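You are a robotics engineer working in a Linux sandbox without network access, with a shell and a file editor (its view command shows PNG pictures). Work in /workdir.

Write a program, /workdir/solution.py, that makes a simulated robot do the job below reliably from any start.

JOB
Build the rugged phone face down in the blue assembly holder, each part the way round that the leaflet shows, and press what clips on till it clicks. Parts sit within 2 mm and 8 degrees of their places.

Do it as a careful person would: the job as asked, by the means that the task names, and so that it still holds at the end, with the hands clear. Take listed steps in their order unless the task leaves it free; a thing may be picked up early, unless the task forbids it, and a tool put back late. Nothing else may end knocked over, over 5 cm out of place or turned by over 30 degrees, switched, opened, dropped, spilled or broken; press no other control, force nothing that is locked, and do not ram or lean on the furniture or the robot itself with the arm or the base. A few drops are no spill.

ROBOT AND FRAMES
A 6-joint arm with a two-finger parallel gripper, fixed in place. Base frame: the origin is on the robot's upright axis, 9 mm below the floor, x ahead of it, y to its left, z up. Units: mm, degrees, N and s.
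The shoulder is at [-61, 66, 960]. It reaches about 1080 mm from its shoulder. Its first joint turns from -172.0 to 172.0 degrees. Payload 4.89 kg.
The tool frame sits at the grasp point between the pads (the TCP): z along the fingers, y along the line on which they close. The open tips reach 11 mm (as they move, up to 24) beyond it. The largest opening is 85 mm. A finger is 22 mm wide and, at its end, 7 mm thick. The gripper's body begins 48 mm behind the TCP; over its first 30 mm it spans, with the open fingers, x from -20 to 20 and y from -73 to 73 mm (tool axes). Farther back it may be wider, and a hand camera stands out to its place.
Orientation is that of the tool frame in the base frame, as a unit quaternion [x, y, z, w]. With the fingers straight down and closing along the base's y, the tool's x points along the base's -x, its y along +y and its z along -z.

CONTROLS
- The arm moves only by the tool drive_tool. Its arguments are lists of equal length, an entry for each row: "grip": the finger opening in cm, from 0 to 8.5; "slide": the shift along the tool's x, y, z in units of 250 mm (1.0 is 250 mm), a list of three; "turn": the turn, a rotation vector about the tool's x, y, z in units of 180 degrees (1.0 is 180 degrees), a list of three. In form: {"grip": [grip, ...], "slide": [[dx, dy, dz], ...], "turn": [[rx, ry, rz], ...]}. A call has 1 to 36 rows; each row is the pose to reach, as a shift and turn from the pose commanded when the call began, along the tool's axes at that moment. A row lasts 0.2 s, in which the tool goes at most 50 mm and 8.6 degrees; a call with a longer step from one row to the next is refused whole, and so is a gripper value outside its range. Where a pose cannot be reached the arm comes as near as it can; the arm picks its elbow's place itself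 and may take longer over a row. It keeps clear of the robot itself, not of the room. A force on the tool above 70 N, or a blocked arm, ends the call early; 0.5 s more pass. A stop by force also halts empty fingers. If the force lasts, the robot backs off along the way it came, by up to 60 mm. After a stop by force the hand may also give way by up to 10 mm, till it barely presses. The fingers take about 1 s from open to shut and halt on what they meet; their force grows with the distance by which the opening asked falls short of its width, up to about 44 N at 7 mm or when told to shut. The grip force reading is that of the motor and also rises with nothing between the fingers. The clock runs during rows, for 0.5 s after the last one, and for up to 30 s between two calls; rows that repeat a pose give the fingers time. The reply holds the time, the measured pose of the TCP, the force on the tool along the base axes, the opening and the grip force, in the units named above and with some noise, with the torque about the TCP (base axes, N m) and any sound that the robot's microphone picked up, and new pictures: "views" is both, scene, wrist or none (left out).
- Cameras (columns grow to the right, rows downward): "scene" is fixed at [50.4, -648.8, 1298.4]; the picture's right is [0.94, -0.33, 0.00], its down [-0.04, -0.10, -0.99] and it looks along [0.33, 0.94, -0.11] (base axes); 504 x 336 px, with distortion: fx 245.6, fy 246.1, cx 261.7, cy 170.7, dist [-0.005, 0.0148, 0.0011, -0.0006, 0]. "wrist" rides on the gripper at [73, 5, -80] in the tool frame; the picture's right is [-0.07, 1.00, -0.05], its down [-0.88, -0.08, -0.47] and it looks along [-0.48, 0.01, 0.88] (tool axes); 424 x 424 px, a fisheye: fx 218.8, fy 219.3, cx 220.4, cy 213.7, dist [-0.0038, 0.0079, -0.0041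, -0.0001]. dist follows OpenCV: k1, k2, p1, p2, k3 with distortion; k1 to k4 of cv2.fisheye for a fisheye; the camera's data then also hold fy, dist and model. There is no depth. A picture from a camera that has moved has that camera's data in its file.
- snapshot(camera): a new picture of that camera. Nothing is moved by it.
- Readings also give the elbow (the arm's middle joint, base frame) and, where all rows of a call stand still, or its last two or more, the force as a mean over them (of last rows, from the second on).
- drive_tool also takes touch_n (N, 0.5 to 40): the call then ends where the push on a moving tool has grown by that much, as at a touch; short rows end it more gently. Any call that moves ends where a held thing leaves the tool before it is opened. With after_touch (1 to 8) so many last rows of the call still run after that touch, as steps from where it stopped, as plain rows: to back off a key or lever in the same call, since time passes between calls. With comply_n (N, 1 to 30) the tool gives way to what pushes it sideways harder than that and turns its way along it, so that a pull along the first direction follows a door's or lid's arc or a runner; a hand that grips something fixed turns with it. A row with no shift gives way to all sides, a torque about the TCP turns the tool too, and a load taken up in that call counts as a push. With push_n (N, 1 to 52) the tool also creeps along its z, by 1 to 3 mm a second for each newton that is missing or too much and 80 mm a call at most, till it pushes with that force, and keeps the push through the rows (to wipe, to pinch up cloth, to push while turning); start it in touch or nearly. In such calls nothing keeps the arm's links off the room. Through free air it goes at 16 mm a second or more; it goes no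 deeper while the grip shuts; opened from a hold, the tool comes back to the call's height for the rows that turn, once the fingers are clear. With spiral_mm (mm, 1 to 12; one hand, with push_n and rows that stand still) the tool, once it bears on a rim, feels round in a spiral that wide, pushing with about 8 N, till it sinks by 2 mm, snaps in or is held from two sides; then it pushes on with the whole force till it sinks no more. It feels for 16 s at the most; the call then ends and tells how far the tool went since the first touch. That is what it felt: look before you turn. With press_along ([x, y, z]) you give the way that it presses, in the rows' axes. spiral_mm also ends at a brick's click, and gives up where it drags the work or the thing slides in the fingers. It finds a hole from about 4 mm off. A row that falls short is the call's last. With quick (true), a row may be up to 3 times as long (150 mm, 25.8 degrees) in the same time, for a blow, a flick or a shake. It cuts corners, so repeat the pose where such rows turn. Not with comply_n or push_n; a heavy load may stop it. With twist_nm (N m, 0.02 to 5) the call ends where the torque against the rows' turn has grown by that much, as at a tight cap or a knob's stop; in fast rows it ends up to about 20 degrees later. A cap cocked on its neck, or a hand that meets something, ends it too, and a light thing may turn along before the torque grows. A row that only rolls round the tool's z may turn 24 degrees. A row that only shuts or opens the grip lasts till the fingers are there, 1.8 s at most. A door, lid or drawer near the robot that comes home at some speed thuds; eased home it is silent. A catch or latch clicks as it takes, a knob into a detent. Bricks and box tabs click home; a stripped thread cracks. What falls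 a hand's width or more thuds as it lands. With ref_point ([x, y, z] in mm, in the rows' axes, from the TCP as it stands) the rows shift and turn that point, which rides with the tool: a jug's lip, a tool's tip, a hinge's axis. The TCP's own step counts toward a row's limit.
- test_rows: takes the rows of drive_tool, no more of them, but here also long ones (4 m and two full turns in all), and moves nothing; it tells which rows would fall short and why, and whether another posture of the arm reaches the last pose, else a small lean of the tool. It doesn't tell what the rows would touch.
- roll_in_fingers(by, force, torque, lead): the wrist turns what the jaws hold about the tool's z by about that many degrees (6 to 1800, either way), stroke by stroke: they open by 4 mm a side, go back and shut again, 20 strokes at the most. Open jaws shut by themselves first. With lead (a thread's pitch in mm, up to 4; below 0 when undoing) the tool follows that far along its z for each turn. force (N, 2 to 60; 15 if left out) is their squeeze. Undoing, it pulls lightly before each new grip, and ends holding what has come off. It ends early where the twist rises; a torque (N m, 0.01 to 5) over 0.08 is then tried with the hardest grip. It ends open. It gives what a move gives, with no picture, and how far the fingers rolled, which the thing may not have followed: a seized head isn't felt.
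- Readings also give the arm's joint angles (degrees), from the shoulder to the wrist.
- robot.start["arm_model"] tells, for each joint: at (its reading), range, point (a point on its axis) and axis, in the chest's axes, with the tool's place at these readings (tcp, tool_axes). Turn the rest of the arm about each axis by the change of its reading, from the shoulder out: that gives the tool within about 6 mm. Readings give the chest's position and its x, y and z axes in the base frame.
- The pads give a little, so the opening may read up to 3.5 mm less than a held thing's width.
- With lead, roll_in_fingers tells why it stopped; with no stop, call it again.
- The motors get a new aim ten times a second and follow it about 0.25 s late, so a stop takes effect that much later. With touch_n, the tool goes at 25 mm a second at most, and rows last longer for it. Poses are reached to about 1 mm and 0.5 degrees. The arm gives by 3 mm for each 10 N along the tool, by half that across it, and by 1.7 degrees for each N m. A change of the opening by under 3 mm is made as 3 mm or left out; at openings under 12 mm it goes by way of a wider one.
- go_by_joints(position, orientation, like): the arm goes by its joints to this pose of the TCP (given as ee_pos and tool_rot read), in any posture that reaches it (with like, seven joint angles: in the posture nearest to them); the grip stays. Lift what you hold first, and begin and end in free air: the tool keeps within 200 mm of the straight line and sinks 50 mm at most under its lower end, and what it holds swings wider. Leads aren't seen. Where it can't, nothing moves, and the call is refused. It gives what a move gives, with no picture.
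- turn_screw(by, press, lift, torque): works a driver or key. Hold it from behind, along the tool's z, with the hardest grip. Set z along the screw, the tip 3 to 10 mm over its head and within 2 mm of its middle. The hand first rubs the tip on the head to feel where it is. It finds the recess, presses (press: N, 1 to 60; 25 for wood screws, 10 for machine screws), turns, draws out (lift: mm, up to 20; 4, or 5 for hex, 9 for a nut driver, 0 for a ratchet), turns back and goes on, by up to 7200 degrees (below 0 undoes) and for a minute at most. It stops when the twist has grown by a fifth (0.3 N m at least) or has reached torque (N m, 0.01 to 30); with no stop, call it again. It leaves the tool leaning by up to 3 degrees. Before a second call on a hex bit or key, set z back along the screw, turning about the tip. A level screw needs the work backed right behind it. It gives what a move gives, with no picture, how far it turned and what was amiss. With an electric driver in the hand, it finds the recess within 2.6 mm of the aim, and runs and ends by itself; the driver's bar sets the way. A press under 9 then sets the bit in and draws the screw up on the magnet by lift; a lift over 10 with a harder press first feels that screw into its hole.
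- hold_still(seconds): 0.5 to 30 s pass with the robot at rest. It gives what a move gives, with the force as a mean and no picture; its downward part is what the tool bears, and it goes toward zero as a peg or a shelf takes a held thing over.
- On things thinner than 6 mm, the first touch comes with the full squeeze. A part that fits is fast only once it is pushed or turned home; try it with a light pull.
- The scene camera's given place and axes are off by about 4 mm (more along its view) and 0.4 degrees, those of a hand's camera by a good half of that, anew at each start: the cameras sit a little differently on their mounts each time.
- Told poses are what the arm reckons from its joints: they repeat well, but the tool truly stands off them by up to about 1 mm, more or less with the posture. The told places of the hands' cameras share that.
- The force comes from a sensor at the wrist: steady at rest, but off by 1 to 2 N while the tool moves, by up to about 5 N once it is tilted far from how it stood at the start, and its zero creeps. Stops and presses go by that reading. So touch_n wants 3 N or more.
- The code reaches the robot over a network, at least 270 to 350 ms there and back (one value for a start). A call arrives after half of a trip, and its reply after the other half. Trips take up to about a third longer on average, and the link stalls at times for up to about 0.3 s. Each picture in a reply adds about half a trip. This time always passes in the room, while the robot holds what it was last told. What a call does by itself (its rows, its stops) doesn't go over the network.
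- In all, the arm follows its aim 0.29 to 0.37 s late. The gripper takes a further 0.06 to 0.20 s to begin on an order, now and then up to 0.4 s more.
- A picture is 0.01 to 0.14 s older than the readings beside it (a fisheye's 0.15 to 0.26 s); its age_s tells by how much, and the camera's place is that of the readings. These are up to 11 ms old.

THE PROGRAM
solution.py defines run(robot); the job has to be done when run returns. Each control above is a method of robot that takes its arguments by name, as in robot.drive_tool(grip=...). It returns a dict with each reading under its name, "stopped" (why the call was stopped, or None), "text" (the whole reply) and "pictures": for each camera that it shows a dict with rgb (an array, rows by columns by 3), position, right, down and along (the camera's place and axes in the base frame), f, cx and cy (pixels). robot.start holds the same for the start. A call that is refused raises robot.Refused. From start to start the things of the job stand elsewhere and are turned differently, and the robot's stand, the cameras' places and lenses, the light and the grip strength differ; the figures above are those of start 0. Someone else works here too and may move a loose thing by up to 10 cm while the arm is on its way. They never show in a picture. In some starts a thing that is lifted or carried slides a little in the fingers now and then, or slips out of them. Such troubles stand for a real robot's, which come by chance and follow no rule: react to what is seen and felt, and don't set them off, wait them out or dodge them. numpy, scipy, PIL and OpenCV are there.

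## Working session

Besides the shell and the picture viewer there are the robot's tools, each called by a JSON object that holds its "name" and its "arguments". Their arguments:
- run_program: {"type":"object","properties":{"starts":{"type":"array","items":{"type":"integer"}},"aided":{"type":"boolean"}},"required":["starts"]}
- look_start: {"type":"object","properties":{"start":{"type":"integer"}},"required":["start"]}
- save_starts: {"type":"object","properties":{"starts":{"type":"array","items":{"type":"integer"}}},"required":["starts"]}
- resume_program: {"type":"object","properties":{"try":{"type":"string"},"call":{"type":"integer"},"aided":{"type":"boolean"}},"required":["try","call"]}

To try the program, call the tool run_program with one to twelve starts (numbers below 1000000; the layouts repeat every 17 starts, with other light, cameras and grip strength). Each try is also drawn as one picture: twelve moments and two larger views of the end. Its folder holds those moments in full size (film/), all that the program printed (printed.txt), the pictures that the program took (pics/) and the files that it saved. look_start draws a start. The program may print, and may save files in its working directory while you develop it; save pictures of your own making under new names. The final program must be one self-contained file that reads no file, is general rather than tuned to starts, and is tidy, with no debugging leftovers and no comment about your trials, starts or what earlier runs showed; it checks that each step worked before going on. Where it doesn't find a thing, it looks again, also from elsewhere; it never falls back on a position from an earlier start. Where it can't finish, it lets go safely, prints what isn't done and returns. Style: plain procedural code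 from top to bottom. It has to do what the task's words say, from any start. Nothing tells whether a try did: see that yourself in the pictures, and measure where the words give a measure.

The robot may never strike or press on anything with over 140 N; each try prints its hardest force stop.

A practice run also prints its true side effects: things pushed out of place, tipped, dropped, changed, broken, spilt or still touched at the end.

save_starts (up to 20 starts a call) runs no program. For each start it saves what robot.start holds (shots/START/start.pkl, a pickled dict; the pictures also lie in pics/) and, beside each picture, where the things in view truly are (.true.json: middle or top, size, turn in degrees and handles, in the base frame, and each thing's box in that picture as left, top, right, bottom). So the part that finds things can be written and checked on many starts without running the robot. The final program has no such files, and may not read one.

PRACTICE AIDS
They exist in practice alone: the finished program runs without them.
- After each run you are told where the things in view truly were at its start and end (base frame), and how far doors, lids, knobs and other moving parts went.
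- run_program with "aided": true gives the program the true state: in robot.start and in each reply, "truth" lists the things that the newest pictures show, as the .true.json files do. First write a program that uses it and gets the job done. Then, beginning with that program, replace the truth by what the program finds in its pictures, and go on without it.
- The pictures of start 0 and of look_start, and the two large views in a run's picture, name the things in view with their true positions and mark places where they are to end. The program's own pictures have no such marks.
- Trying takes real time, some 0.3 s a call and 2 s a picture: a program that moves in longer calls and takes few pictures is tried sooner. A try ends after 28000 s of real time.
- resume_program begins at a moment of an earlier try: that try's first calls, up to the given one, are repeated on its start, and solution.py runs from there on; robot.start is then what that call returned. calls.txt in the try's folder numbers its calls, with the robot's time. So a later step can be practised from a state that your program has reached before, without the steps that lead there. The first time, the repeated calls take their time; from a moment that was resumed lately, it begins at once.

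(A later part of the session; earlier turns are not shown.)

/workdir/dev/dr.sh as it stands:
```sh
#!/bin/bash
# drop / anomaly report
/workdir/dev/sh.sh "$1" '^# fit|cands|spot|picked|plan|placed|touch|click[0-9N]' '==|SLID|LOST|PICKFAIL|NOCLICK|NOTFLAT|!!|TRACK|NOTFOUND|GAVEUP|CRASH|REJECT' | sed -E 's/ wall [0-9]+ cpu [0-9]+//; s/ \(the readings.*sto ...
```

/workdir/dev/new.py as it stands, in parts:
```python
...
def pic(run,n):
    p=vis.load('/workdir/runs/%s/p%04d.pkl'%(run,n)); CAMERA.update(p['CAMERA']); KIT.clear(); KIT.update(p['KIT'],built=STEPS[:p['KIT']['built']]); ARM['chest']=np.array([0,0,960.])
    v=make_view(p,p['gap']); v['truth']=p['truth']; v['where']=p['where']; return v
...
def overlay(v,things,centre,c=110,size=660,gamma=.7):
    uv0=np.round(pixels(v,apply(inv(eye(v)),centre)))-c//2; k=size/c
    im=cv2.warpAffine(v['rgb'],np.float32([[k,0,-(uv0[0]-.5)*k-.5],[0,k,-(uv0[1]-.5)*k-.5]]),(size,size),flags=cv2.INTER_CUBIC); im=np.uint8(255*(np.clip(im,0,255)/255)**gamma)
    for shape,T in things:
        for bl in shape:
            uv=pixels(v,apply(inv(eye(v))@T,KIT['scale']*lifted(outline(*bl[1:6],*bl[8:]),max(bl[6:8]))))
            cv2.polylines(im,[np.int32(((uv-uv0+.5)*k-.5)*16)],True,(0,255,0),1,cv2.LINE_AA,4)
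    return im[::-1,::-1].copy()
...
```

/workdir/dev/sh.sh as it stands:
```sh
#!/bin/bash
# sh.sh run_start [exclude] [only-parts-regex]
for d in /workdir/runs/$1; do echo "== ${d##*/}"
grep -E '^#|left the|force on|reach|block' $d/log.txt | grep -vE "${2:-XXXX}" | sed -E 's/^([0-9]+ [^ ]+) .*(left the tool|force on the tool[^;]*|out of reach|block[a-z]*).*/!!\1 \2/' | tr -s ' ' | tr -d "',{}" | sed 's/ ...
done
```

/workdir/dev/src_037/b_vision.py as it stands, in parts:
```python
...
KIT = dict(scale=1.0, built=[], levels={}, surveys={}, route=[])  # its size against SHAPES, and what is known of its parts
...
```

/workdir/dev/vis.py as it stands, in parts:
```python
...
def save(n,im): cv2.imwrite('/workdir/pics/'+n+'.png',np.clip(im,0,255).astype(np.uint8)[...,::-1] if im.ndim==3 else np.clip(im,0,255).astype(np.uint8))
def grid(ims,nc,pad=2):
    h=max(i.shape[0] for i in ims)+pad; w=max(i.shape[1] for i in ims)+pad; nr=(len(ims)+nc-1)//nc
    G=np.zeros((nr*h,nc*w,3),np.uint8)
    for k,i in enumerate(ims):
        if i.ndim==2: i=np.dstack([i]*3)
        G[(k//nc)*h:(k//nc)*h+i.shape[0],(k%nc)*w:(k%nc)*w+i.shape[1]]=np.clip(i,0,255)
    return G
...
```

{"name": "run_program", "arguments": {"starts": [200,201,202,203,204,205,206,207,208,209,210,211]}}

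```text
start 200: the program ran to its end; ended at 1526 s after 744 calls; force stops 0; side effects: none; picture: runs/037_start200/film.png
truly, at the start (base frame, mm): touch screen module middle [604.0, 673.0, 753.0], turned -71.0 degrees; logic board middle [723.0, 712.0, 753.0], turned -88.0 degrees; ringer speaker middle [785.0, 99.0, 755.0], turned -72.0 degrees; green port board middle [714.0, 230.0, 755.0], turned 103.0 degrees; rugged phone battery middle [752.0, 638.0, 754.0], turned -71.0 degrees; metal mid frame middle [630.0, 596.0, 754.0], turned -71.0 degrees; copper shield can middle [827.0, 151.0, 755.0], turned -80.0 degrees; orange link strip middle [778.0, 562.0, 754.0], turned -71.0 degrees; orange back shell middle [657.0, 519.0, 756.0], turned -71.0 degrees; black lens guard middle [727.0, 157.0, 755.0], turned -80.0 degrees; module board middle [751.0, 161.0, 746.0], turned -80.0 degrees; square microscope column middle [729.0, -27.0, 766.0], turned -84.0 degrees
truly, at the end (base frame, mm): metal mid frame middle [759.0, 395.0, 755.0], turned -84.0 degrees; orange back shell middle [759.0, 395.0, 762.0], turned -84.0 degrees; black lens guard middle [795.0, 405.0, 767.0], turned 96.0 degrees; black rubber bumper middle [809.0, 419.0, 767.0], turned -95.0 degrees; black rubber bumper middle [709.0, 370.0, 767.0], turned -74.0 degrees; black rubber bumper middle [705.0, 407.0, 767.0], turned -73.0 degrees; black rubber bumper middle [814.0, 382.0, 767.0], turned 109.0 degrees; leaflet middle [1037.0, 296.0, 870.0], turned -99.0 degrees; module board middle [751.0, 161.0, 746.0], turned -80.0 degrees; phone parts board middle [679.0, 613.0, 749.0], turned -71.0 degrees; square microscope column middle [729.0, -27.0, 766.0],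 turned -84.0 degrees
The phone is built.

start 201: the program ran to its end; ended at 1607 s after 800 calls; force stops 0; side effects: none; picture: runs/037_start201/film.png
truly, at the start (base frame, mm): touch screen module middle [524.0, 653.0, 755.0], turned -90.0 degrees; logic board middle [652.0, 656.0, 755.0], turned -87.0 degrees; red selfie camera middle [590.0, 239.0, 757.0], turned -83.0 degrees; ear speaker middle [644.0, 243.0, 757.0], turned -23.0 degrees; coin motor middle [486.0, 242.0, 757.0], turned 87.0 degrees; ringer speaker middle [590.0, 103.0, 757.0], turned 93.0 degrees; green port board middle [541.0, 239.0, 757.0], turned 64.0 degrees; rugged phone battery middle [651.0, 573.0, 756.0], turned -90.0 degrees; metal mid frame middle [524.0, 572.0, 756.0], turned -90.0 degrees; large camera middle [637.0, 99.0, 757.0], turned 67.0 degrees; blue wide camera middle [641.0, 193.0, 757.0], turned -91.0 degrees; copper shield can middle [640.0, 147.0, 757.0], turned -91.0 degrees; white card reader middle [587.0, 196.0, 757.0], turned -114.0 degrees; orange link strip middle [652.0, 494.0, 756.0], turned -90.0 degrees; orange back shell middle [525.0, 492.0, 758.0], turned -90.0 degrees; black lens guard middle [535.0, 172.0, 757.0], turned -91.0 degrees
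truly, at the end (base frame, mm): metal mid frame middle [602.0, 381.0, 757.0], turned -85.0 degrees; orange back shell middle [602.0, 381.0, 764.0], turned -84.0 degrees; black lens guard middle [638.0, 391.0, 769.0], turned -85.0 degrees; black rubber bumper middle [552.0, 358.0, 769.0], turned 92.0 degrees; black rubber bumper middle [655.0, 368.0, 769.0], turned -85.0 degrees; black rubber bumper middle [652.0, 405.0, 769.0], turned -84.0 degrees; black rubber bumper middle [549.0, 395.0, 769.0], turned 100.0 degrees; leaflet middle [870.0, 482.0, 876.0], turned -82.0 degrees; module board middle [562.0, 171.0, 748.0], turned -91.0 degrees; phone parts board middle [575.0, 572.0, 750.0], turned -90.0 degrees; square microscope column middle [570.0, -43.0, 766.0], turned -85.0 degrees
The phone is built.

start 202: the program ran to its end; ended at 1518 s after 752 calls; force stops 0; side effects: none; picture: runs/037_start202/film.png
truly, at the start (base frame, mm): touch screen module middle [556.0, 651.0, 762.0], turned -66.0 degrees; logic board middle [674.0, 707.0, 762.0], turned -84.0 degrees; green port board middle [697.0, 228.0, 763.0], turned 78.0 degrees; rugged phone battery middle [707.0, 629.0, 763.0], turned -66.0 degrees; metal mid frame middle [590.0, 576.0, 763.0], turned -66.0 degrees; copper shield can middle [803.0, 140.0, 763.0], turned -83.0 degrees; orange link strip middle [740.0, 558.0, 763.0], turned -66.0 degrees; orange back shell middle [624.0, 502.0, 765.0], turned -66.0 degrees; black lens guard middle [702.0, 153.0, 763.0], turned -83.0 degrees
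truly, at the end (base frame, mm): metal mid frame middle [687.0, 347.0, 764.0], turned -85.0 degrees; orange back shell middle [687.0, 347.0, 771.0], turned -85.0 degrees; black lens guard middle [723.0, 356.0, 776.0], turned 95.0 degrees; black rubber bumper middle [636.0, 324.0, 776.0], turned -81.0 degrees; black rubber bumper middle [738.0, 370.0, 776.0], turned -78.0 degrees; black rubber bumper middle [741.0, 332.0, 776.0], turned -74.0 degrees; black rubber bumper middle [633.0, 361.0, 776.0], turned 114.0 degrees; leaflet middle [945.0, 416.0, 871.0], turned -89.0 degrees; module board middle [727.0, 156.0, 754.0], turned -83.0 degrees; phone parts board middle [637.0, 598.0, 757.0], turned -66.0 degrees; square microscope column middle [644.0, -71.0, 775.0], turned -86.0 degrees
The phone is built.

start 203: the program ran to its end; ended at 1418 s after 711 calls; force stops 1, the hardest at 70 N; side effects: none; picture: runs/037_start203/film.png
truly, at the start (base frame, mm): touch screen module middle [539.0, 732.0, 763.0], turned -85.0 degrees; logic board middle [667.0, 736.0, 762.0], turned 97.0 degrees; green port board middle [632.0, 253.0, 764.0], turned -71.0 degrees; rugged phone battery middle [675.0, 651.0, 764.0], turned -87.0 degrees; metal mid frame middle [544.0, 645.0, 763.0], turned -87.0 degrees; copper shield can middle [759.0, 187.0, 763.0], turned 130.0 degrees; orange link strip middle [679.0, 570.0, 763.0], turned -87.0 degrees; orange back shell middle [548.0, 561.0, 766.0], turned -87.0 degrees; black lens guard middle [657.0, 178.0, 763.0], turned -71.0 degrees; black column foot middle [549.0, -122.0, 773.0], turned -88.0 degrees; square microscope column middle [620.0, -7.0, 774.0], turned -88.0 degrees; white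 focus mount middle [675.0, -118.0, 781.0], turned -88.0 degrees; stand parts board middle [675.0, -80.0, 756.0], turned -88.0 degrees; stereo microscope head middle [795.0, -106.0, 807.0], turned -88.0 degrees; microscope base middle [694.0, -289.0, 757.0], turned -89.0 degrees; module board middle [681.0, 186.0, 755.0], turned -71.0 degrees
truly, at the end (base frame, mm): metal mid frame middle [679.0, 413.0, 764.0], turned -88.0 degrees; orange back shell middle [679.0, 413.0, 771.0], turned -88.0 degrees; black lens guard middle [716.0, 421.0, 777.0], turned 92.0 degrees; black rubber bumper middle [626.0, 392.0, 777.0], turned 105.0 degrees; black rubber bumper middle [732.0, 434.0, 777.0], turned 111.0 degrees; black rubber bumper middle [625.0, 430.0, 777.0], turned 109.0 degrees; black rubber bumper middle [733.0, 396.0, 777.0], turned 110.0 degrees; leaflet middle [973.0, 361.0, 889.0], turned -88.0 degrees; module board middle [681.0, 186.0, 755.0], turned -71.0 degrees; phone parts board middle [597.0, 647.0, 758.0], turned -87.0 degrees; square microscope column middle [620.0, -7.0, 774.0], turned -88.0 degrees
The phone is built.

start 204: the program ran to its end; ended at 1483 s after 721 calls; force stops 0; side effects: none; picture: runs/037_start204/film.png
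truly, at the start (base frame, mm): touch screen module middle [572.0, 721.0, 764.0], turned -89.0 degrees; logic board middle [712.0, 726.0, 763.0], turned -69.0 degrees; ringer speaker middle [691.0, 109.0, 765.0], turned 88.0 degrees; green port board middle [647.0, 253.0, 765.0], turned 106.0 degrees; rugged phone battery middle [710.0, 636.0, 765.0], turned -89.0 degrees; metal mid frame middle [573.0, 634.0, 764.0], turned -89.0 degrees; large camera middle [746.0, 257.0, 765.0], turned 88.0 degrees; copper shield can middle [745.0, 157.0, 764.0], turned -90.0 degrees; orange link strip middle [711.0, 551.0, 764.0], turned -89.0 degrees; orange back shell middle [574.0, 547.0, 767.0], turned -89.0 degrees; black lens guard middle [645.0, 182.0, 764.0], turned -90.0 degrees; square microscope column middle [632.0, -46.0, 773.0], turned -86.0 degrees; black column foot middle [568.0, -158.0, 772.0], turned -86.0 degrees; white focus mount middle [688.0, -150.0, 780.0], turned -86.0 degrees; stand parts board middle [687.0, -114.0, 756.0], turned -86.0 degrees; module board middle [670.0, 182.0, 755.0], turned -90.0 degrees
truly, at the end (base frame, mm): touch screen module middle [674.0, 379.0, 761.0], turned -86.0 degrees; metal mid frame middle [674.0, 379.0, 765.0], turned -86.0 degrees; orange back shell middle [674.0, 379.0, 773.0], turned -86.0 degrees; black lens guard middle [712.0, 389.0, 778.0], turned -87.0 degrees; black rubber bumper middle [731.0, 363.0, 778.0], turned -81.0 degrees; black rubber bumper middle [728.0, 403.0, 778.0], turned -87.0 degrees; black rubber bumper middle [619.0, 356.0, 778.0], turned -86.0 degrees; black rubber bumper middle [617.0, 396.0, 778.0], turned 103.0 degrees; leaflet middle [939.0, 488.0, 883.0], turned -89.0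 degrees; module board middle [670.0, 182.0, 755.0], turned -90.0 degrees; phone parts board middle [628.0, 635.0, 759.0], turned -89.0 degrees; square microscope column middle [632.0, -46.0, 773.0], turned -86.0 degrees
The phone is built.

start 205: the program ran to its end; ended at 1530 s after 748 calls; force stops 0; side effects: none; picture: runs/037_start205/film.png
truly, at the start (base frame, mm): touch screen module middle [614.0, 736.0, 752.0], turned -78.0 degrees; logic board middle [747.0, 765.0, 752.0], turned 86.0 degrees; green port board middle [716.0, 307.0, 754.0], turned -82.0 degrees; rugged phone battery middle [763.0, 679.0, 753.0], turned -78.0 degrees; metal mid frame middle [631.0, 652.0, 753.0], turned -78.0 degrees; copper shield can middle [833.0, 215.0, 754.0], turned 87.0 degrees; orange back shell middle [648.0, 569.0, 755.0], turned -78.0 degrees; black lens guard middle [728.0, 228.0, 754.0], turned -82.0 degrees; module board middle [752.0, 231.0, 744.0], turned -82.0 degrees; phone parts board middle [684.0, 663.0, 747.0], turned -78.0 degrees
truly, at the end (base frame, mm): orange back shell middle [732.0, 450.0, 761.0], turned -85.0 degrees; black lens guard middle [770.0, 460.0, 767.0], turned 95.0 degrees; black rubber bumper middle [676.0, 465.0, 767.0], turned -108.0 degrees; black rubber bumper middle [788.0, 435.0, 767.0], turned 99.0 degrees; black rubber bumper middle [785.0, 474.0, 767.0], turned -63.0 degrees; black rubber bumper middle [679.0, 426.0, 767.0], turned -77.0 degrees; leaflet middle [1018.0, 469.0, 874.0], turned -98.0 degrees; module board middle [752.0, 231.0, 744.0], turned -82.0 degrees; phone parts board middle [684.0, 663.0, 747.0], turned -78.0 degrees; square microscope column middle [700.0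, 25.0, 762.0], turned -85.0 degrees
The phone is built.

start 206: the program ran to its end; ended at 2403 s after 1260 calls; force stops 0; side effects: none; picture: runs/037_start206/film.png
truly, at the start (base frame, mm): touch screen module middle [741.0, 563.0, 759.0], turned 86.0 degrees; logic board middle [876.0, 549.0, 759.0], turned -91.0 degrees; ringer speaker middle [847.0, -41.0, 761.0], turned 100.0 degrees; green port board middle [799.0, 108.0, 761.0], turned -113.0 degrees; rugged phone battery middle [864.0, 466.0, 760.0], turned -95.0 degrees; metal mid frame middle [732.0, 479.0, 760.0], turned -95.0 degrees; copper shield can middle [901.0, 6.0, 761.0], turned -91.0 degrees; orange back shell middle [719.0, 388.0, 762.0], turned 83.0 degrees; black lens guard middle [801.0, 32.0, 761.0], turned -91.0 degrees; module board middle [826.0, 32.0, 752.0], turned -91.0 degrees; phone parts board middle [785.0, 474.0, 755.0], turned -95.0 degrees
truly, at the end (base frame, mm): touch screen module middle [850.0, 237.0, 757.0], turned -95.0 degrees; metal mid frame middle [850.0, 237.0, 761.0], turned -95.0 degrees; orange back shell middle [850.0, 237.0, 768.0], turned -95.0 degrees; black lens guard middle [889.0, 240.0, 774.0], turned 85.0 degrees; black rubber bumper middle [750.0, 114.0, 755.0], turned 0.0 degrees; black rubber bumper middle [794.0, 222.0, 774.0], turned -97.0 degrees; black rubber bumper middle [798.0, 261.0, 774.0], turned 85.0 degrees; square microscope column middle [741.0, -173.0, 770.0], turned -95.0 degrees; module board middle [825.0, 33.0, 752.0], turned -90.0 degrees; black column foot middle [657.0, -278.0, 769.0], turned -95.0 degrees; stand parts board middle [786.0, -252.0, 752.0], turned -95.0 degrees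; white focus mount middle [781.0, -289.0, 777.0], turned -95.0 degrees
Not built in: bumper

start 207: the program ran to its end; ended at 1576 s after 788 calls; force stops 0; side effects: none; picture: runs/037_start207/film.png
truly, at the start (base frame, mm): touch screen module middle [660.0, 572.0, 751.0], turned -89.0 degrees; logic board middle [794.0, 578.0, 751.0], turned 75.0 degrees; ringer speaker middle [759.0, -43.0, 753.0], turned 75.0 degrees; green port board middle [724.0, 119.0, 753.0], turned -79.0 degrees; rugged phone battery middle [794.0, 491.0, 752.0], turned -89.0 degrees; metal mid frame middle [662.0, 488.0, 752.0], turned -89.0 degrees; copper shield can middle [815.0, 2.0, 753.0], turned -95.0 degrees; orange link strip middle [795.0, 409.0, 752.0], turned -89.0 degrees; orange back shell middle [664.0, 405.0, 754.0], turned -89.0 degrees; black lens guard middle [712.0, 38.0, 753.0], turned -95.0 degrees; module board middle [739.0, 36.0, 744.0], turned -95.0 degrees; square microscope column middle [638.0, -162.0, 765.0], turned -96.0 degrees; black column foot middle [545.0, -275.0, 763.0], turned -96.0 degrees; stand parts board middle [686.0, -249.0, 745.0], turned -96.0 degrees; white focus mount middle [680.0, -289.0, 772.0], turned -96.0 degrees
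truly, at the end (base frame, mm): orange back shell middle [758.0, 239.0, 760.0], turned -96.0 degrees; black lens guard middle [797.0, 242.0, 765.0], turned 84.0 degrees; black rubber bumper middle [810.0, 214.0, 765.0], turned -106.0 degrees; black rubber bumper middle [707.0, 264.0, 765.0], turned -103.0 degrees; black rubber bumper middle [814.0, 252.0, 765.0], turned -103.0 degrees; black rubber bumper middle [703.0, 225.0, 765.0], turned -74.0 degrees; leaflet middle [1053.0, 170.0, 876.0], turned -102.0 degrees; module board middle [739.0, 36.0, 744.0], turned -96.0 degrees; phone parts board middle [715.0, 490.0, 746.0], turned -89.0 degrees; square microscope column middle [638.0, -162.0, 765.0], turned -96.0 degrees
The phone is built.

start 208: the program ran to its end; ended at 1669 s after 840 calls; force stops 2, the hardest at 70 N; side effects: none; picture: runs/037_start208/film.png
truly, at the start (base frame, mm): touch screen module middle [561.0, 670.0, 746.0], turned -86.0 degrees; logic board middle [692.0, 679.0, 745.0], turned 105.0 degrees; green port board middle [619.0, 246.0, 748.0], turned 89.0 degrees; rugged phone battery middle [701.0, 593.0, 747.0], turned -86.0 degrees; metal mid frame middle [566.0, 584.0, 746.0], turned -86.0 degrees; orange link strip middle [707.0, 508.0, 746.0], turned -86.0 degrees; orange back shell middle [571.0, 499.0, 749.0], turned -86.0 degrees; black lens guard middle [608.0, 165.0, 747.0], turned -98.0 degrees; black column foot middle [570.0, -172.0, 754.0], turned -89.0 degrees; square microscope column middle [639.0, -64.0, 755.0], turned -89.0 degrees; white focus mount middle [689.0, -170.0, 762.0], turned -89.0 degrees; stand parts board middle [690.0, -135.0, 738.0], turned -89.0 degrees
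truly, at the end (base frame, mm): touch screen module middle [703.0, 358.0, 743.0], turned -89.0 degrees; logic board middle [734.0, 358.0, 749.0], turned -89.0 degrees; red selfie camera middle [758.0, 375.0, 751.0], turned -89.0 degrees; ear speaker middle [758.0, 359.0, 751.0], turned 91.0 degrees; coin motor middle [758.0, 343.0, 751.0], turned -1.0 degrees; ringer speaker middle [652.0, 344.0, 751.0], turned 90.0 degrees; green port board middle [652.0, 369.0, 751.0], turned -89.0 degrees; rugged phone battery middle [688.0, 358.0, 751.0], turned -89.0 degrees; metal mid frame middle [703.0, 358.0, 747.0], turned -89.0 degrees; large camera middle [742.0, 374.0, 753.0], turned -90.0 degrees; blue wide camera middle [742.0, 358.0, 753.0], turned 90.0 degrees; copper shield can middle [737.0, 342.0, 752.0], turned -90.0 degrees; white card reader middle [725.0, 374.0, 752.0], turned -89.0 degrees; orange link strip middle [701.0, 352.0, 754.0], turned 93.0 degrees; orange back shell middle [571.0, 499.0, 749.0], turned -86.0 degrees; black lens guard middle [608.0, 165.0, 747.0], turned -98.0 degrees
Not built in: link, shell, guard, bumper, bumper, bumper, bumper

start 209: the program ran to its end; ended at 1591 s after 772 calls; force stops 0; side effects: none; picture: runs/037_start209/film.png
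truly, at the start (base frame, mm): touch screen module middle [593.0, 706.0, 751.0], turned -74.0 degrees; logic board middle [717.0, 741.0, 750.0], turned -74.0 degrees; ringer speaker middle [788.0, 135.0, 752.0], turned -95.0 degrees; green port board middle [690.0, 265.0, 752.0], turned -65.0 degrees; rugged phone battery middle [739.0, 662.0, 752.0], turned -74.0 degrees; metal mid frame middle [615.0, 627.0, 751.0], turned -74.0 degrees; copper shield can middle [826.0, 198.0, 751.0], turned -75.0 degrees; orange link strip middle [761.0, 584.0, 751.0], turned -74.0 degrees; orange back shell middle [637.0, 548.0, 754.0], turned -74.0 degrees; black lens guard middle [713.0, 193.0, 751.0], turned -75.0 degrees; module board middle [739.0, 201.0, 743.0], turned -75.0 degrees; square microscope column middle [685.0, 3.0, 764.0], turned -85.0 degrees
truly, at the end (base frame, mm): metal mid frame middle [723.0, 423.0, 752.0], turned -85.0 degrees; orange back shell middle [723.0, 423.0, 759.0], turned -85.0 degrees; black lens guard middle [759.0, 433.0, 765.0], turned 96.0 degrees; black rubber bumper middle [777.0, 409.0, 765.0], turned -56.0 degrees; black rubber bumper middle [668.0, 436.0, 765.0], turned -70.0 degrees; black rubber bumper middle [773.0, 446.0, 765.0], turned -70.0 degrees; black rubber bumper middle [672.0, 399.0, 765.0], turned -93.0 degrees; leaflet middle [1009.0, 475.0, 874.0], turned -94.0 degrees; module board middle [739.0, 200.0, 743.0], turned -75.0 degrees; phone parts board middle [665.0, 641.0, 746.0], turned -74.0 degrees; square microscope column middle [685.0, 3.0, 764.0], turned -85.0 degrees
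The phone is built.

start 210: the program ran to its end; ended at 1450 s after 718 calls; force stops 0; side effects: none; picture: runs/037_start210/film.png
truly, at the start (base frame, mm): touch screen module middle [486.0, 649.0, 759.0], turned -86.0 degrees; logic board middle [618.0, 660.0, 758.0], turned 114.0 degrees; ringer speaker middle [601.0, 77.0, 760.0], turned -91.0 degrees; rugged phone battery middle [621.0, 577.0, 760.0], turned -86.0 degrees; metal mid frame middle [493.0, 567.0, 759.0], turned -86.0 degrees; copper shield can middle [653.0, 126.0, 760.0], turned 109.0 degrees; orange link strip middle [627.0, 497.0, 759.0], turned -86.0 degrees; orange back shell middle [499.0, 486.0, 762.0], turned -86.0 degrees; black lens guard middle [552.0, 156.0, 760.0], turned -91.0 degrees; phone parts board middle [544.0, 571.0, 754.0], turned -86.0 degrees
truly, at the end (base frame, mm): metal mid frame middle [636.0, 361.0, 761.0], turned -87.0 degrees; orange back shell middle [636.0, 361.0, 768.0], turned -87.0 degrees; black lens guard middle [672.0, 369.0, 773.0], turned -86.0 degrees; black rubber bumper middle [584.0, 339.0, 773.0], turned 105.0 degrees; black rubber bumper middle [689.0, 345.0, 773.0], turned 96.0 degrees; black rubber bumper middle [582.0, 376.0, 773.0], turned -91.0 degrees; black rubber bumper middle [687.0, 383.0, 773.0], turned 60.0 degrees; leaflet middle [899.0, 455.0, 881.0], turned -91.0 degrees; module board middle [577.0, 156.0, 751.0], turned -91.0 degrees; phone parts board middle [544.0, 571.0, 754.0], turned -86.0 degrees; square microscope column middle [581.0, -57.0, 772.0], turned -87.0 degrees
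The phone is built.

start 211: the program ran to its end; ended at 1911 s after 884 calls; force stops 0; side effects: none; picture: runs/037_start211/film.png
truly, at the start (base frame, mm): touch screen module middle [547.0, 758.0, 760.0], turned 94.0 degrees; logic board middle [686.0, 766.0, 759.0], turned -88.0 degrees; ringer speaker middle [714.0, 155.0, 761.0], turned -112.0 degrees; green port board middle [631.0, 290.0, 761.0], turned -109.0 degrees; rugged phone battery middle [687.0, 680.0, 761.0], turned -87.0 degrees; metal mid frame middle [555.0, 673.0, 760.0], turned -87.0 degrees; copper shield can middle [762.0, 212.0, 761.0], turned -79.0 degrees; orange link strip middle [692.0, 598.0, 760.0], turned -87.0 degrees; orange back shell middle [560.0, 589.0, 763.0], turned 93.0 degrees; black lens guard middle [652.0, 216.0, 761.0], turned -79.0 degrees; module board middle [678.0, 221.0, 752.0], turned -79.0 degrees; square microscope column middle [615.0, 41.0, 771.0], turned -87.0 degrees; phone parts board middle [608.0, 676.0, 755.0], turned -87.0 degrees
truly, at the end (base frame, mm): orange back shell middle [667.0, 462.0, 769.0], turned -87.0 degrees; black lens guard middle [704.0, 470.0, 774.0], turned 93.0 degrees; black rubber bumper middle [612.0, 478.0, 774.0], turned -128.0 degrees; black rubber bumper middle [720.0, 483.0, 774.0], turned -76.0 degrees; black rubber bumper middle [613.0, 440.0, 774.0], turned -79.0 degrees; black rubber bumper middle [722.0, 445.0, 774.0], turned 118.0 degrees; leaflet middle [949.0, 467.0, 870.0], turned -81.0 degrees; module board middle [678.0, 221.0, 752.0], turned -79.0 degrees; phone parts board middle [608.0, 676.0, 755.0], turned -87.0 degrees; square microscope column middle [615.0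, 41.0, 771.0], turned -87.0 degrees
The phone is built.
```

```bash
cd /workdir; dev/dr.sh '037*' 2200
```

```text
== 037_start200
== 037_start201
!!85 drop; U.10; U.82; @117 TRACK? screen(-0 -0 1); Rs270 0 0 c0.00; @127 ASIDE; U.86; @137 TRACK? screen(-78 270 3); screen 159
== 037_start202
== 037_start203
== 037_start204
== 037_start205
== 037_start206
!!85 drop; U.00; U.81; @117 TRACK? screen(-95 296 5); Rs90 -0 -16 c0.11; @127 ASIDE; U.86; @137 TRACK? screen(-109 326 3); !!148 place/carry/travel left the tool; @150 LOST; U.08; U.79; @180 TRACK FALSE screen(-42 155 10); Rs270 0 32 c0.07; @192 ASIDE; U.85; @202 TRACK? screen(-108 326 3); screen 222
!!535 drop; U.30 s.00 t.21 e.00; @555 CH .97(3 -37 4); U1.00 s.00 t.90 e.00; @565 TRACK? reader(3 -37 -0); Rs270 -0 -8 c0.06; @574 ASIDE; U.94 s.33 t.69 e.38; @584 TRACK? reader(-118 242 2); reader 613
@625 REJECT; shield 671
@711 ASIDE; !!723 drop; U.12; U.31; U.32; U.00; U.83; @813 TRACK? link(-95 -153 -5); Rs270 1 28 c0.09; @822 ASIDE; U.84; @832 TRACK? link(-117 242 1); link 858
@1057 REJECT; @1085 REJECT; @1095 REJECT; @1105 REJECT; @1133 REJECT; @1143 REJECT; @1153 REJECT; @1163 REJECT; @1173 REJECT; U.00 s.10; @1191 CH .24(45 -1 -8) .22(59 -3 -8) .18(44 20 -8); U.00 s.00; U.00 s.00; U.00 s.00; @1239 CH .18(-253 -87 25) .14(-255 -100 25); U.09 s.00; U.00 s.09; @1259 NOTFOUND; GAVEUP; END
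== 037_start207
!!467 drop; U.00; U.84; @499 TRACK? battery(28 220 1); Rs0 0 0 c0.02; @508 ASIDE; U.82; @518 TRACK? battery(-96 249 4); battery 542
== 037_start208
!!497 seated/clicks_home  70 N; NOCLICK; U.00; U.36; U.00; U.48; U.48; U.42; U.28; @614 TRACK FALSE link(-89 -26 11); Rs90 2 25 c0.70; @620 PICKFAIL; U.00; U.33; U.00; U.54; U.49; U.43; U.43; @728 TRACK FALSE link(56 65 -8); Rs90 2 25 c0.95; @731 PICKFAIL; U.00; U.36; U.00; U.00; U.00; U.31; U.42; @839 NOTFOUND; GAVEUP; END
== 037_start209
== 037_start210
== 037_start211
!!485 drop; U.08; U.74; @517 TRACK FALSE link(23 50 -2); Rs270 l-2 1 36 c0.13; !!521 retrieve/pick left the tool; @523 PICKFAIL; U.73; @533 TRACK FALSE link(18 52 -2); Rs270 1 28 c0.18; @537 PICKFAIL; U.74; @547 TRACK FALSE link(18 52 -2); Rs270 l-2 1 40 c0.29; @551 PICKFAIL; U.74; @561 TRACK FALSE link(18 52 -1); Rs270 1 24 c0.37; @565 PICKFAIL; U.74; @575 TRACK FALSE link(18 52 -1); Rs270 l-2 1 40 c0.46; @579 PICKFAIL; U.75; @589 TRACK FALSE link(19 52 -1); Rs270 1 32 c0.52; !!595 retrieve/put_aside/carry/travel left the tool; @597 ASIDE; U.11; U.81; @627 TRACK? link(47 125 -5); Rs90 1 32 c0.06; @636 ASIDE; U.81; @646 TRACK? link(-111 211 1); link 673
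```

```bash
cd /workdir; cat dev/lg.sh dev/sp.py dev/t24.py; grep -nE '^#.*(cands|spot|REJECT|plan|STATE|fit)' runs/037_start206/log.txt | tail -75 | cut -d'#' -f2 | tr '\n' ';' | cut -c1-3500
```

```text
#!/bin/bash
awk -v a=$2 -v b=$3 '{ if ($1 ~ /^[0-9]+$/) n=$1; if (n>=a && n<=b) print }' /workdir/runs/$1/log.txt | grep -Ev "${4:-XXXX}" | sed 's/stopped in row//' | tr -s ' ' | tr -d "',{}" | cut -c1-220
import vis, sys, glob, cv2, numpy as np
# sp.py run size crop n1 n2 ... : crops about the fingertips
d='/workdir/runs/'+sys.argv[1]; size=int(sys.argv[2]); c=int(sys.argv[3]); ims=[]
for n in sys.argv[4:]:
    p=vis.load(d+'/p%04d.pkl'%int(n)); uv=vis.project(p,p['at'][:3,3]+p['at'][:3,2]*24)
    if c>=424: uv=(212,212)
    im=cv2.getRectSubPix(p['rgb'],(c,c),tuple(float(round(u))+.5 for u in uv))[::-1,::-1]
    ims.append(vis.label(255*(cv2.resize(im,(size,size),interpolation=cv2.INTER_CUBIC)/255.)**.75,n))
vis.save('a',vis.grid(ims,max(1,min(len(ims),1600//size))))
from new import *
ims=[]
for a in sys.argv[1:]:
    run,n=a.split(':'); v=pic(run,int(n)); ims.append(vis.label(cv2.resize(np.clip(v['rgb'],0,255),(530,530),interpolation=cv2.INTER_CUBIC),a))
vis.save('a',vis.grid(ims,3))
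 fit5(-0.57 -3.53 -6.70 y0.0) q0.10; fit5(1.26 -4.94 9.48 y4.9) q0.15; fit1(-0.83 0.59 0.00 y-4.7) q0.55; fit1(-7.09 4.00 0.00 y-4.3) q0.22; fit1(-5.44 -5.03 0.00 y-79.6) q0.45; fit1(4.64 7.87 0.00 y107.9) q0.15; fit1(7.86 2.09 0.00 y37.1) q0.13; fit5(0.32 0.45 1.46 y0.0) q0.38; fit5(-0.11 1.20 -1.01 y-3.1) q0.19; fit5(2.31 -3.23 -5.66 y-11.4) q0.17; fit1(-2.16 -4.62 0.00 y0.0) q0.45; fit1(-1.31 -5.43 0.00 y0.0) q0.51; fit5(-2.31 -4.77 -4.66 y0.0) q0.67; fit5(-4.89 -2.30 7.84 y0.0) q0.60; fit5(0.95 -2.78 10.67 y1.1) q0.61; fit1(-4.28 3.74 0.00 y14.6) q0.60; fit1(-2.66 -3.21 0.00 y20.5) q0.53; fit1(-4.91 0.36 0.00 y22.7) q0.53; fit1(-3.19 3.76 0.00 y30.3) q0.62; fit1(0.06 4.20 0.00 y10.7) q0.53; fit5(-1.85 5.19 6.31 y0.0) q0.65; fit5(-1.67 4.24 3.22 y-8.0) q0.51; fit5(-0.99 -2.51 11.52 y-2.4) q0.43; fit1(3.20 -2.41 0.00 y0.0) q0.80; fit1(-1.39 -1.83 0.00 y0.0) q0.63; fit5(-1.54 -1.16 -6.36 y0.0) q0.19; fit5(-2.34 -0.93 -2.03 y0.0) q0.39; fit5(-7.52 -3.65 -1.37 y-8.7) q0.64; fit1(0.38 -2.05 0.00 y8.2) q0.81; fit1(-2.07 0.01 0.00 y-15.5) q0.36; fit1(-2.95 -0.21 0.00 y-12.5) q0.47; fit1(-1.96 -0.41 0.00 y3.5) q-0.67; fit1(0.66 1.27 0.00 y21.4) q0.53; fit5(1.79 3.66 -11.63 y-0.0) q0.37; fit5(2.18 2.85 -6.22 y20.4) q0.73; fit5(0.85 14.95 -12.85 y11.3) q0.77; fit1(-3.43 0.17 0.00 y0.0) q0.50; fit1(-2.53 2.74 0.00 y0.0) q0.66; fit5(-2.78 -0.45 -7.26 y0.0) q0.82; fit5(-1.04 -2.10 -6.95 y0.0) q0.74; fit5(2.42 -1.03 1.83 y-1.9) q0.78; fit1(0.20 4.48 0.00 y-45.1) q0.61; fit1(0.31 2.45 0.00 y-6.5) q0.78; fit1(1.51 2.49 0.00 y-18.8) q0.70; fit1(1.74 4.03 0.00 y-24.0) q0.72; fit1(4.36 -0.45 0.00 y8.2) q0.72; fit5(-1.92 -0.21 0.33 y0.0) q0.80; fit5(-2.09 -0.04 5.82 y-0.0) q0.71; fit5(3.89 3.63 0.06 y-2.0) q0.58; fit1(-1.58 0.22 0.00 y0.0) q0.35; fit1(3.70 -0.21 0.00 y0.0) q0.34; fit5(0.38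 -0.62 -2.95 y0.0) q0.32; fit5(-0.52 0.50 -0.72 y0.0) q0.18; fit5(-0.35 0.59 1.05 y0.4) q0.17; fit1(-0.29 1.38 0.00 y10.1) q0.40; fit1(2.98 -0.85 0.00 y-7.7) q0.29; fit1(-4.78 1.23 0.00 y-50.1) q0.42; fit1(-7.34 -1.70 0.00 y-8.0) q0.20; fit1(-2.68 -1.54 0.00 y37.4) q0.29; fit5(0.50 1.37 5.39 y0.0) q0.30; fit5(-0.08 0.04 0.36 y-1.0) q0.20; fit5(4.90 2.93 4.74 y20.5) q0.16; fit1(-1.43 0.04 0.00 y0.0) q0.34; fit1(-5.49 -2.47 0.00 y0.0) q0.49; fit5(-0.52 1.10 -3.85 y0.0) q0.37; fit5(-0.04 -0.30 -1.38 y0.0) q0.24; fit5(-2.15 -0.26 2.10 y5.4) q0.28; fit1(-0.31 0.95 0.00 y9.5) q0.41; fit1(-4.30 -0.46 0.00 y-15.1) q0.40; fit1(-3.95 2.47 0.00 y-50.4) q0.37; fit1(-0.17 5.19 0.00 y-59.8) q0.42; fit1(-2.10 -2.86 0.00 y38.5) q0.31; fit5(-1.64 -0.22 -3.49 y-0.0) q0.28; fit5(-0.17 -0.17 -0.80 y52.5) q0.19; fit5(1.51 4.93 2.40 y13.2) q0.15;
```

```bash
cd /workdir; dev/lg.sh 037_start208 478 505 | cut -c1-260
```

```text
478 pick/settle 973.9 [738.2 510.3 769.4] F [-0.2 -0.3 0.4] gap 18.9 19.2 0.0 
479 pick/settle 975.6 [738.1 510.2 769.4] F [0.2 -0.5 -0.2] gap 18.9 19.2 0.1 
480 pick 977.5 [738.1 510.2 769.5] F [0.29 -0.12 0.01] gap 5.9 12.0 27.6 
481 pick 978.8 [738.0 510.1 781.4] F [0.0 0.3 0.0] gap 5.9 12.0 27.4 
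# picked gap 12.0
482 place/carry/travel 982.5 [719.6 358.9 783.2] F [0.35 -0.15 -0.08] gap 5.9 12.0 27.1 
483 place PIC
# fit1(-0.12 0.22 0.00 y0.0) q0.34
# fit1(-0.16 0.17 0.00 y0.0) q0.74
# fit1(-0.27 0.24 0.00 y0.0) q0.84
484 place/settle 985.5 [721.0 360.1 782.6] F [0.3 0.1 0.2] gap 5.9 12.0 27.6 
485 place/settle 987.2 [720.9 360.0 783.0] F [-0.1 0.0 0.1] gap 5.9 12.0 27.7 
486 place/settle 988.9 [720.7 359.9 782.1] F [-0.1 -0.1 0.2] gap 5.9 12.0 27.4 
487 place 991.4 touch_n: 3 [720.7 360.0 779.2] F [0.5 -0.4 1.3] gap 5.9 12.0 27.3 8: TOUCH
488 place 993.3 push_n: 1.5 [720.7 360.0 779.2] F [0.26 -0.35 1.43] gap 5.9 12.0 27.9 
489 place/let_go 995.0 [720.7 360.0 779.2] F [0.24 -0.32 0.72] gap 16.0 16.1 0.0 
490 place/let_go 996.5 [720.6 360.1 793.4] F [-0.3 -0.2 -0.6] gap 16.0 16.1 0.1 
# @490 placed
491 seated/clicks_home 998.4 [715.4 359.8 790.9] F [-0.04 -0.22 -0.35] gap 0.0 0.0 33.0 
492 seated/clicks_home/touch 999.5 [715.5 359.8 786.0] F [0.3 -0.1 0.2] gap 0.0 0.0 33.8 
493 seated/clicks_home/touch 1002.3 touch_n: 3 [715.4 359.7 778.3] F [-0.1 -0.3 1.1] gap 0.0 0.0 33.7 10: TOUCH
# touch -1.46
494 seated/clicks_home 1005.2 push_n: 8 [715.0 359.8 777.8] F [-0.29 -0.78 7.71] gap 0.0 0.0 32.4 
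495 seated/clicks_home 1008.2 push_n: 13 [714.7 359.5 777.9] F [0.52 -0.18 12.98] gap 0.0 0.0 32.8 
496 seated/clicks_home 1011.1 push_n: 19 [714.6 359.5 777.7] F [1.44 -0.55 18.85] gap 0.0 0.0 33.0 
497 seated/clicks_home 1013.7 push_n: 26 [715.1 359.3 778.4] F [1.41 0.73 26.39] gap 0.0 0.0 34.0 10: the force on the tool passed its limit at 70 N (the readings are from after the stop); the commanded pose is now the m
498 seated/clicks_home 1016.4 push_n: 3 [714.5 359.7 778.4] F [0.31 -0.06 2.91] gap 0.0 0.0 32.8 
499 seated/clicks_home/rub 1022.0 push_n: 4 [714.8 359.9 778.4] F [0.81 -0.13 3.61] gap 0.0 0.0 33.6 
# RUB 1.2
500 seated/clicks_home 1024.9 push_n: 8 [714.3 359.1 778.1] F [0.44 0.6 8.08] gap 0.0 0.0 32.9 
501 seated/clicks_home 1027.8 push_n: 13 [714.4 359.2 777.9] F [0.49 0.12 12.95] gap 0.0 0.0 32.9 
502 seated/clicks_home 1030.7 push_n: 19 [714.3 358.8 777.4] F [1.19 0.71 18.8] gap 0.0 0.0 33.0 
503 seated/clicks_home 1032.8 push_n: 26 [714.1 358.8 778.1] F [0.75 -0.47 26.12] gap 0.0 0.0 33.7 7: the force on the tool passed its limit at 70 N (the readings are from after the stop); the commanded pose is now the m
504 seated/clicks_home 1035.6 push_n: 3 [714.1 358.8 778.1] F [0.33 -0.18 3.18] gap 0.0 0.0 33.1 
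505 seated/clicks_home 1038.3 push_n: 3 [714.1 358.8 778.1] F [0.4 -0.15 3.14] gap 0.0 0.0 33.4 
```

```bash
cd /workdir; dev/lg.sh 037_start206 985 1175 '^[0-9]' | cut -d'#' -f2 | tr '\n' ';' | cut -c1-2500; echo; dev/lg.sh 037_start208 462 478 '^[0-9]+ .*gap'; python3 dev/sp.py 037_start208 520 130 $(grep PIC runs/037_start208/log.txt | awk '$1>466 && $1<484 {print $1}' | tail -3); cp pics/a.png pics/b.png; cd dev; python3 t24.py 037_start208:508 037_start208:510 037_start208:512
```

```text
 spot 0.94; fit1(0.90 0.11 0.00 y0.0) q0.96; fit3(0.19 -0.15 -0.89 y0.0) q0.97; fit1(-0.18 0.18 0.00 y0.0) q0.96; fit1(-0.19 -0.69 0.00 y0.0) q0.87; fit2(-0.06 -0.07 0.00 y0.0) q0.90; @990 plan (749.6 8.3 757.9 y-90.0) s-90 l0; picked gap 8.8; fit1(0.33 -0.09 0.00 y-0.0) q0.68; fit1(-0.33 0.38 0.00 y0.1) q0.70; @1006 placed; touch 1.03; click8; STATE bumper 1012 wall 1858 cpu 269; @1012 cands 1.08(-100 -179 3) 1.07(-99 -126 3) 1.04(-90 -269 3); spot 0.94; fit1(0.98 -0.07 0.00 y0.0) q0.96; fit3(0.04 0.05 -1.02 y0.0) q0.98; fit1(-0.05 -0.02 0.00 y0.0) q0.96; fit1(0.09 -0.13 0.00 y0.0) q0.80; fit2(0.04 -0.03 0.00 y0.0) q0.89; @1024 plan (749.9 58.0 757.9 y-90.0) s-90 l0; picked gap 8.8; fit1(-0.32 0.23 0.00 y-0.0) q0.40; fit1(0.13 -0.12 0.00 y0.2) q0.92; @1040 placed; touch 1.23; click13; STATE bumper 1047 wall 1903 cpu 270; @1047 cands 1.07(-99 -127 3) 1.04(-90 -269 3) 1.00(39 -176 3); spot 0.74; fit1(0.34 -0.47 0.00 y0.0) q0.47; @1057 REJECT; @1075 cands 1.02(-90 -274 3) 0.98(-100 -123 3) 0.96(-90 -221 3); spot -0.90; @1085 REJECT; spot 0.67; fit1(-0.09 -1.08 0.00 y0.0) q0.40; @1095 REJECT; spot -0.90; @1105 REJECT; @1123 cands 1.09(-97 -267 3) 1.03(38 -180 3) 0.99(-101 -123 3); spot -0.90; @1133 REJECT; spot 0.19; fit1(-1.17 0.87 0.00 y0.0) q0.25; @1143 REJECT; spot 0.70; fit1(0.31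 -0.28 0.00 y0.0) q0.47; @1153 REJECT; spot 0.07; @1163 REJECT; spot -0.90; @1173 REJECT;

# touch 0.05
# touch -0.15
# STATE battery 468 wall 922 cpu 123
# @468 cands 0.93(4 151 3) 0.68(-156 161 3) 0.66(-98 170 3)
470 inspect/look_over PIC
# spot 0.74
# fit1(0.30 0.26 0.00 y3.5) q0.91
# fit1(-3.33 -0.27 0.00 y3.3) q0.45
# fit3(0.01 -0.03 -0.65 y-0.0) q0.91
# fit1(-0.01 -0.05 0.00 y0.0) q0.92
472 inspect PIC
# fit1(0.09 -0.36 0.00 y-0.0) q0.91
# fit2(0.03 -0.20 0.00 y0.0) q0.91
# @472 plan (707.1 509.8 743.8 y-86.5) s-90 l0
```

View /workdir/pics/b.png

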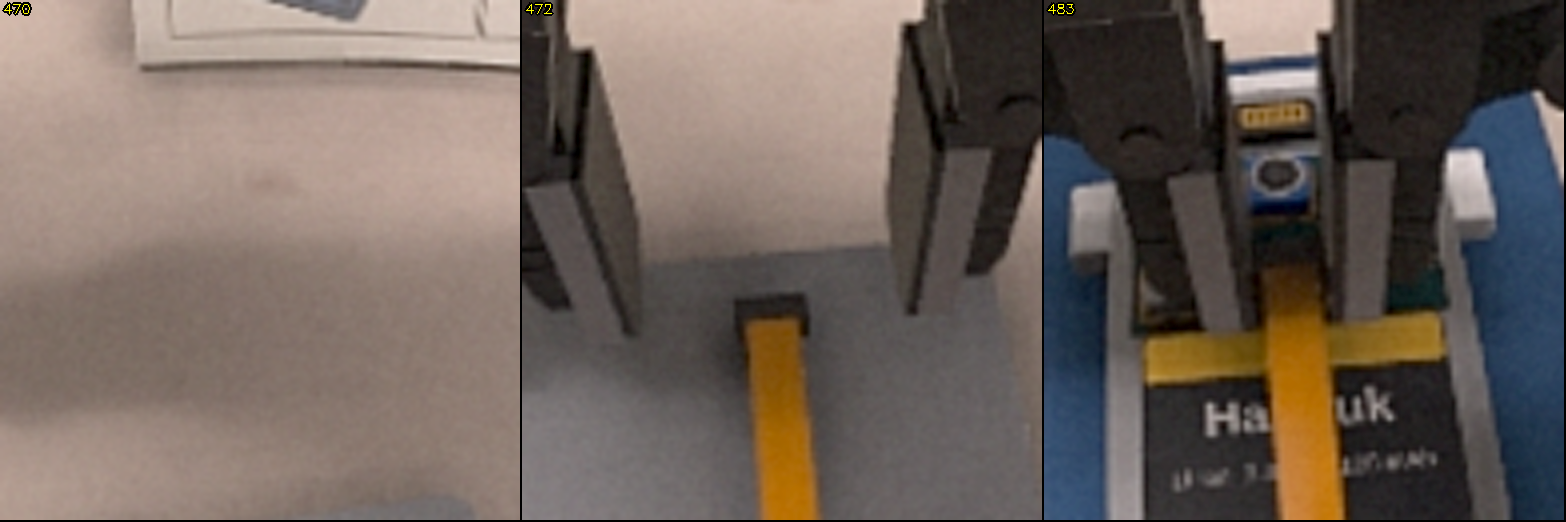

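View /workdir/pics/a.png

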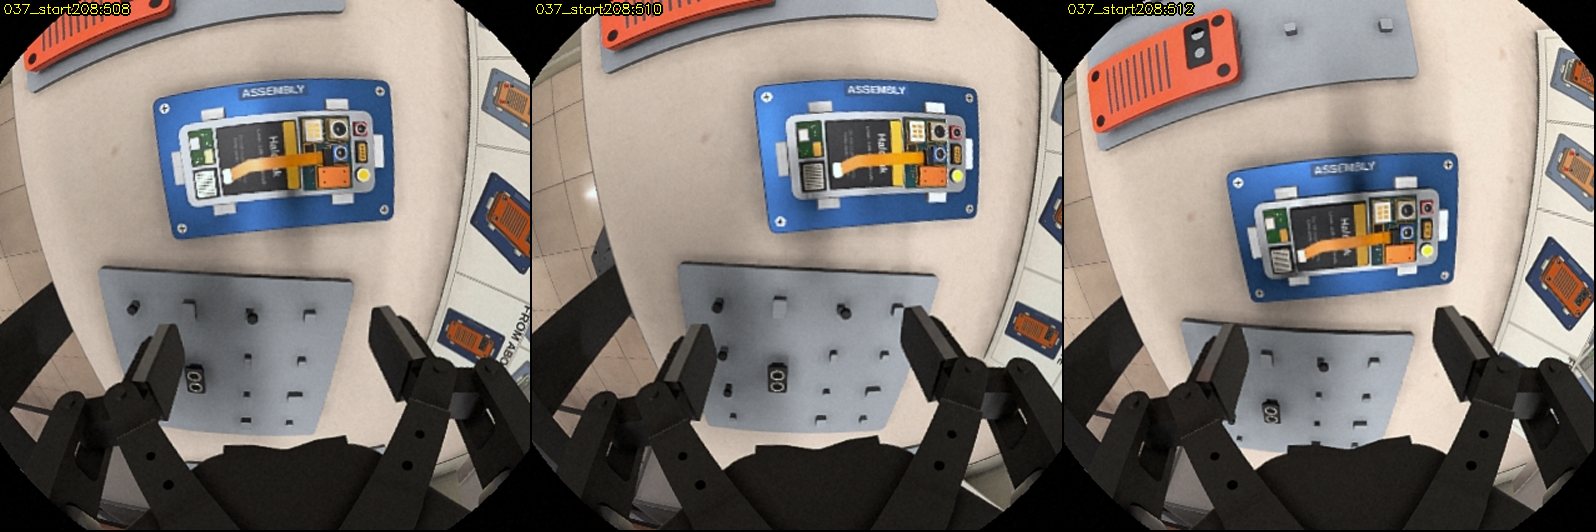

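```bash
cd /workdir; for r in runs/03[467]_*; do echo -n "${r#runs/} "; awk '/STATE battery/{f=1} /STATE link/{f=0} f && /place PIC/{s=""} f && /place\/settle|place\/carry/{match($0,/\[[^]]*\]/); split(substr($0,RSTART+1,RLENGTH-2),a,", "); z=a[3]} f && /^[0-9]+ place [0-9]/{match($0,/\[[^]]*\]/); split(substr($0,RSTART+1,RLENGTH-2),a,", "); s=s sprintf(" %.1f",a[3]-z+7.5)} f && /^# (touch|click|NOCLICK)/{s=s " " $2 $3} END{print s}' $r/log.txt; done; cd dev; python3 - <<'E'
from new import *
ims=[]
for n in (508,510,514):
    v=pic('037_start208',n); ims.append(overlay(v,[],KIT['frame'][:3,3],190,530))
vis.save('a',vis.grid(ims,3))
E
```

```text
034_start0  3.7 3.7 touch0.94 click8 touch-0.74
034_start10  3.6 3.7 touch0.74 click8 touch-0.74
034_start11  3.5 3.5 touch0.85 click8 touch-0.63
034_start12  3.1 3.1 touch0.90 click8 touch-0.58
034_start15  3.5 3.3 touch1.01 click13 touch-0.07
034_start16  3.5 3.4 touch1.00 click8 touch-0.68
034_start2  3.3 3.1 touch0.92 click13 touch-0.57
034_start3  3.3 3.3 touch1.15 click19 touch-0.23
034_start5  3.8 3.8 touch0.99 click8 touch-0.40
034_start6  3.0 2.9 touch0.67 click8 touch-0.41
034_start7  3.8 3.9 touch1.12 click8 touch-0.46
034_start9  3.1 3.1 touch0.81 click13 touch-0.48
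036_start103  3.4 3.3 touch1.13 click8 touch-0.45
036_start106 
036_start107 
036_start110  3.7 3.7 touch0.98 click13 touch-0.51
036_start111  3.5 3.4 touch0.59 click8 touch-0.59
036_start113  3.8 3.6 touch0.76 click13 touch-0.53
036_start115  3.9 3.9 touch1.10 click8 touch-0.29
036_start116  3.1 3.2 touch0.84 click8 touch-0.44
037_start200  3.5 3.6 touch1.11 click13 touch-0.27
037_start201  3.5 3.6 touch0.72 click13 touch-0.36
037_start202  3.8 3.9 touch0.84 click13 touch-0.54
037_start203  3.6 3.6 touch1.20 click13 touch-0.28
037_start204  3.1 3.1 touch1.10 click13 touch-0.58
037_start205  3.3 3.2 touch0.96 click8 touch-0.32
037_start206  2.8 2.8 touch0.94 click13 touch-0.64
037_start207  3.5 3.6 touch0.99 click13 touch-0.79
037_start208  4.6 4.6 touch-1.46 NOCLICK
037_start209  3.7 3.8 touch1.00 click13 touch-0.28
037_start210  3.6 3.6 touch1.22 click8 touch-0.46
037_start211  3.8 3.6 touch0.96 click13 touch-0.52
```

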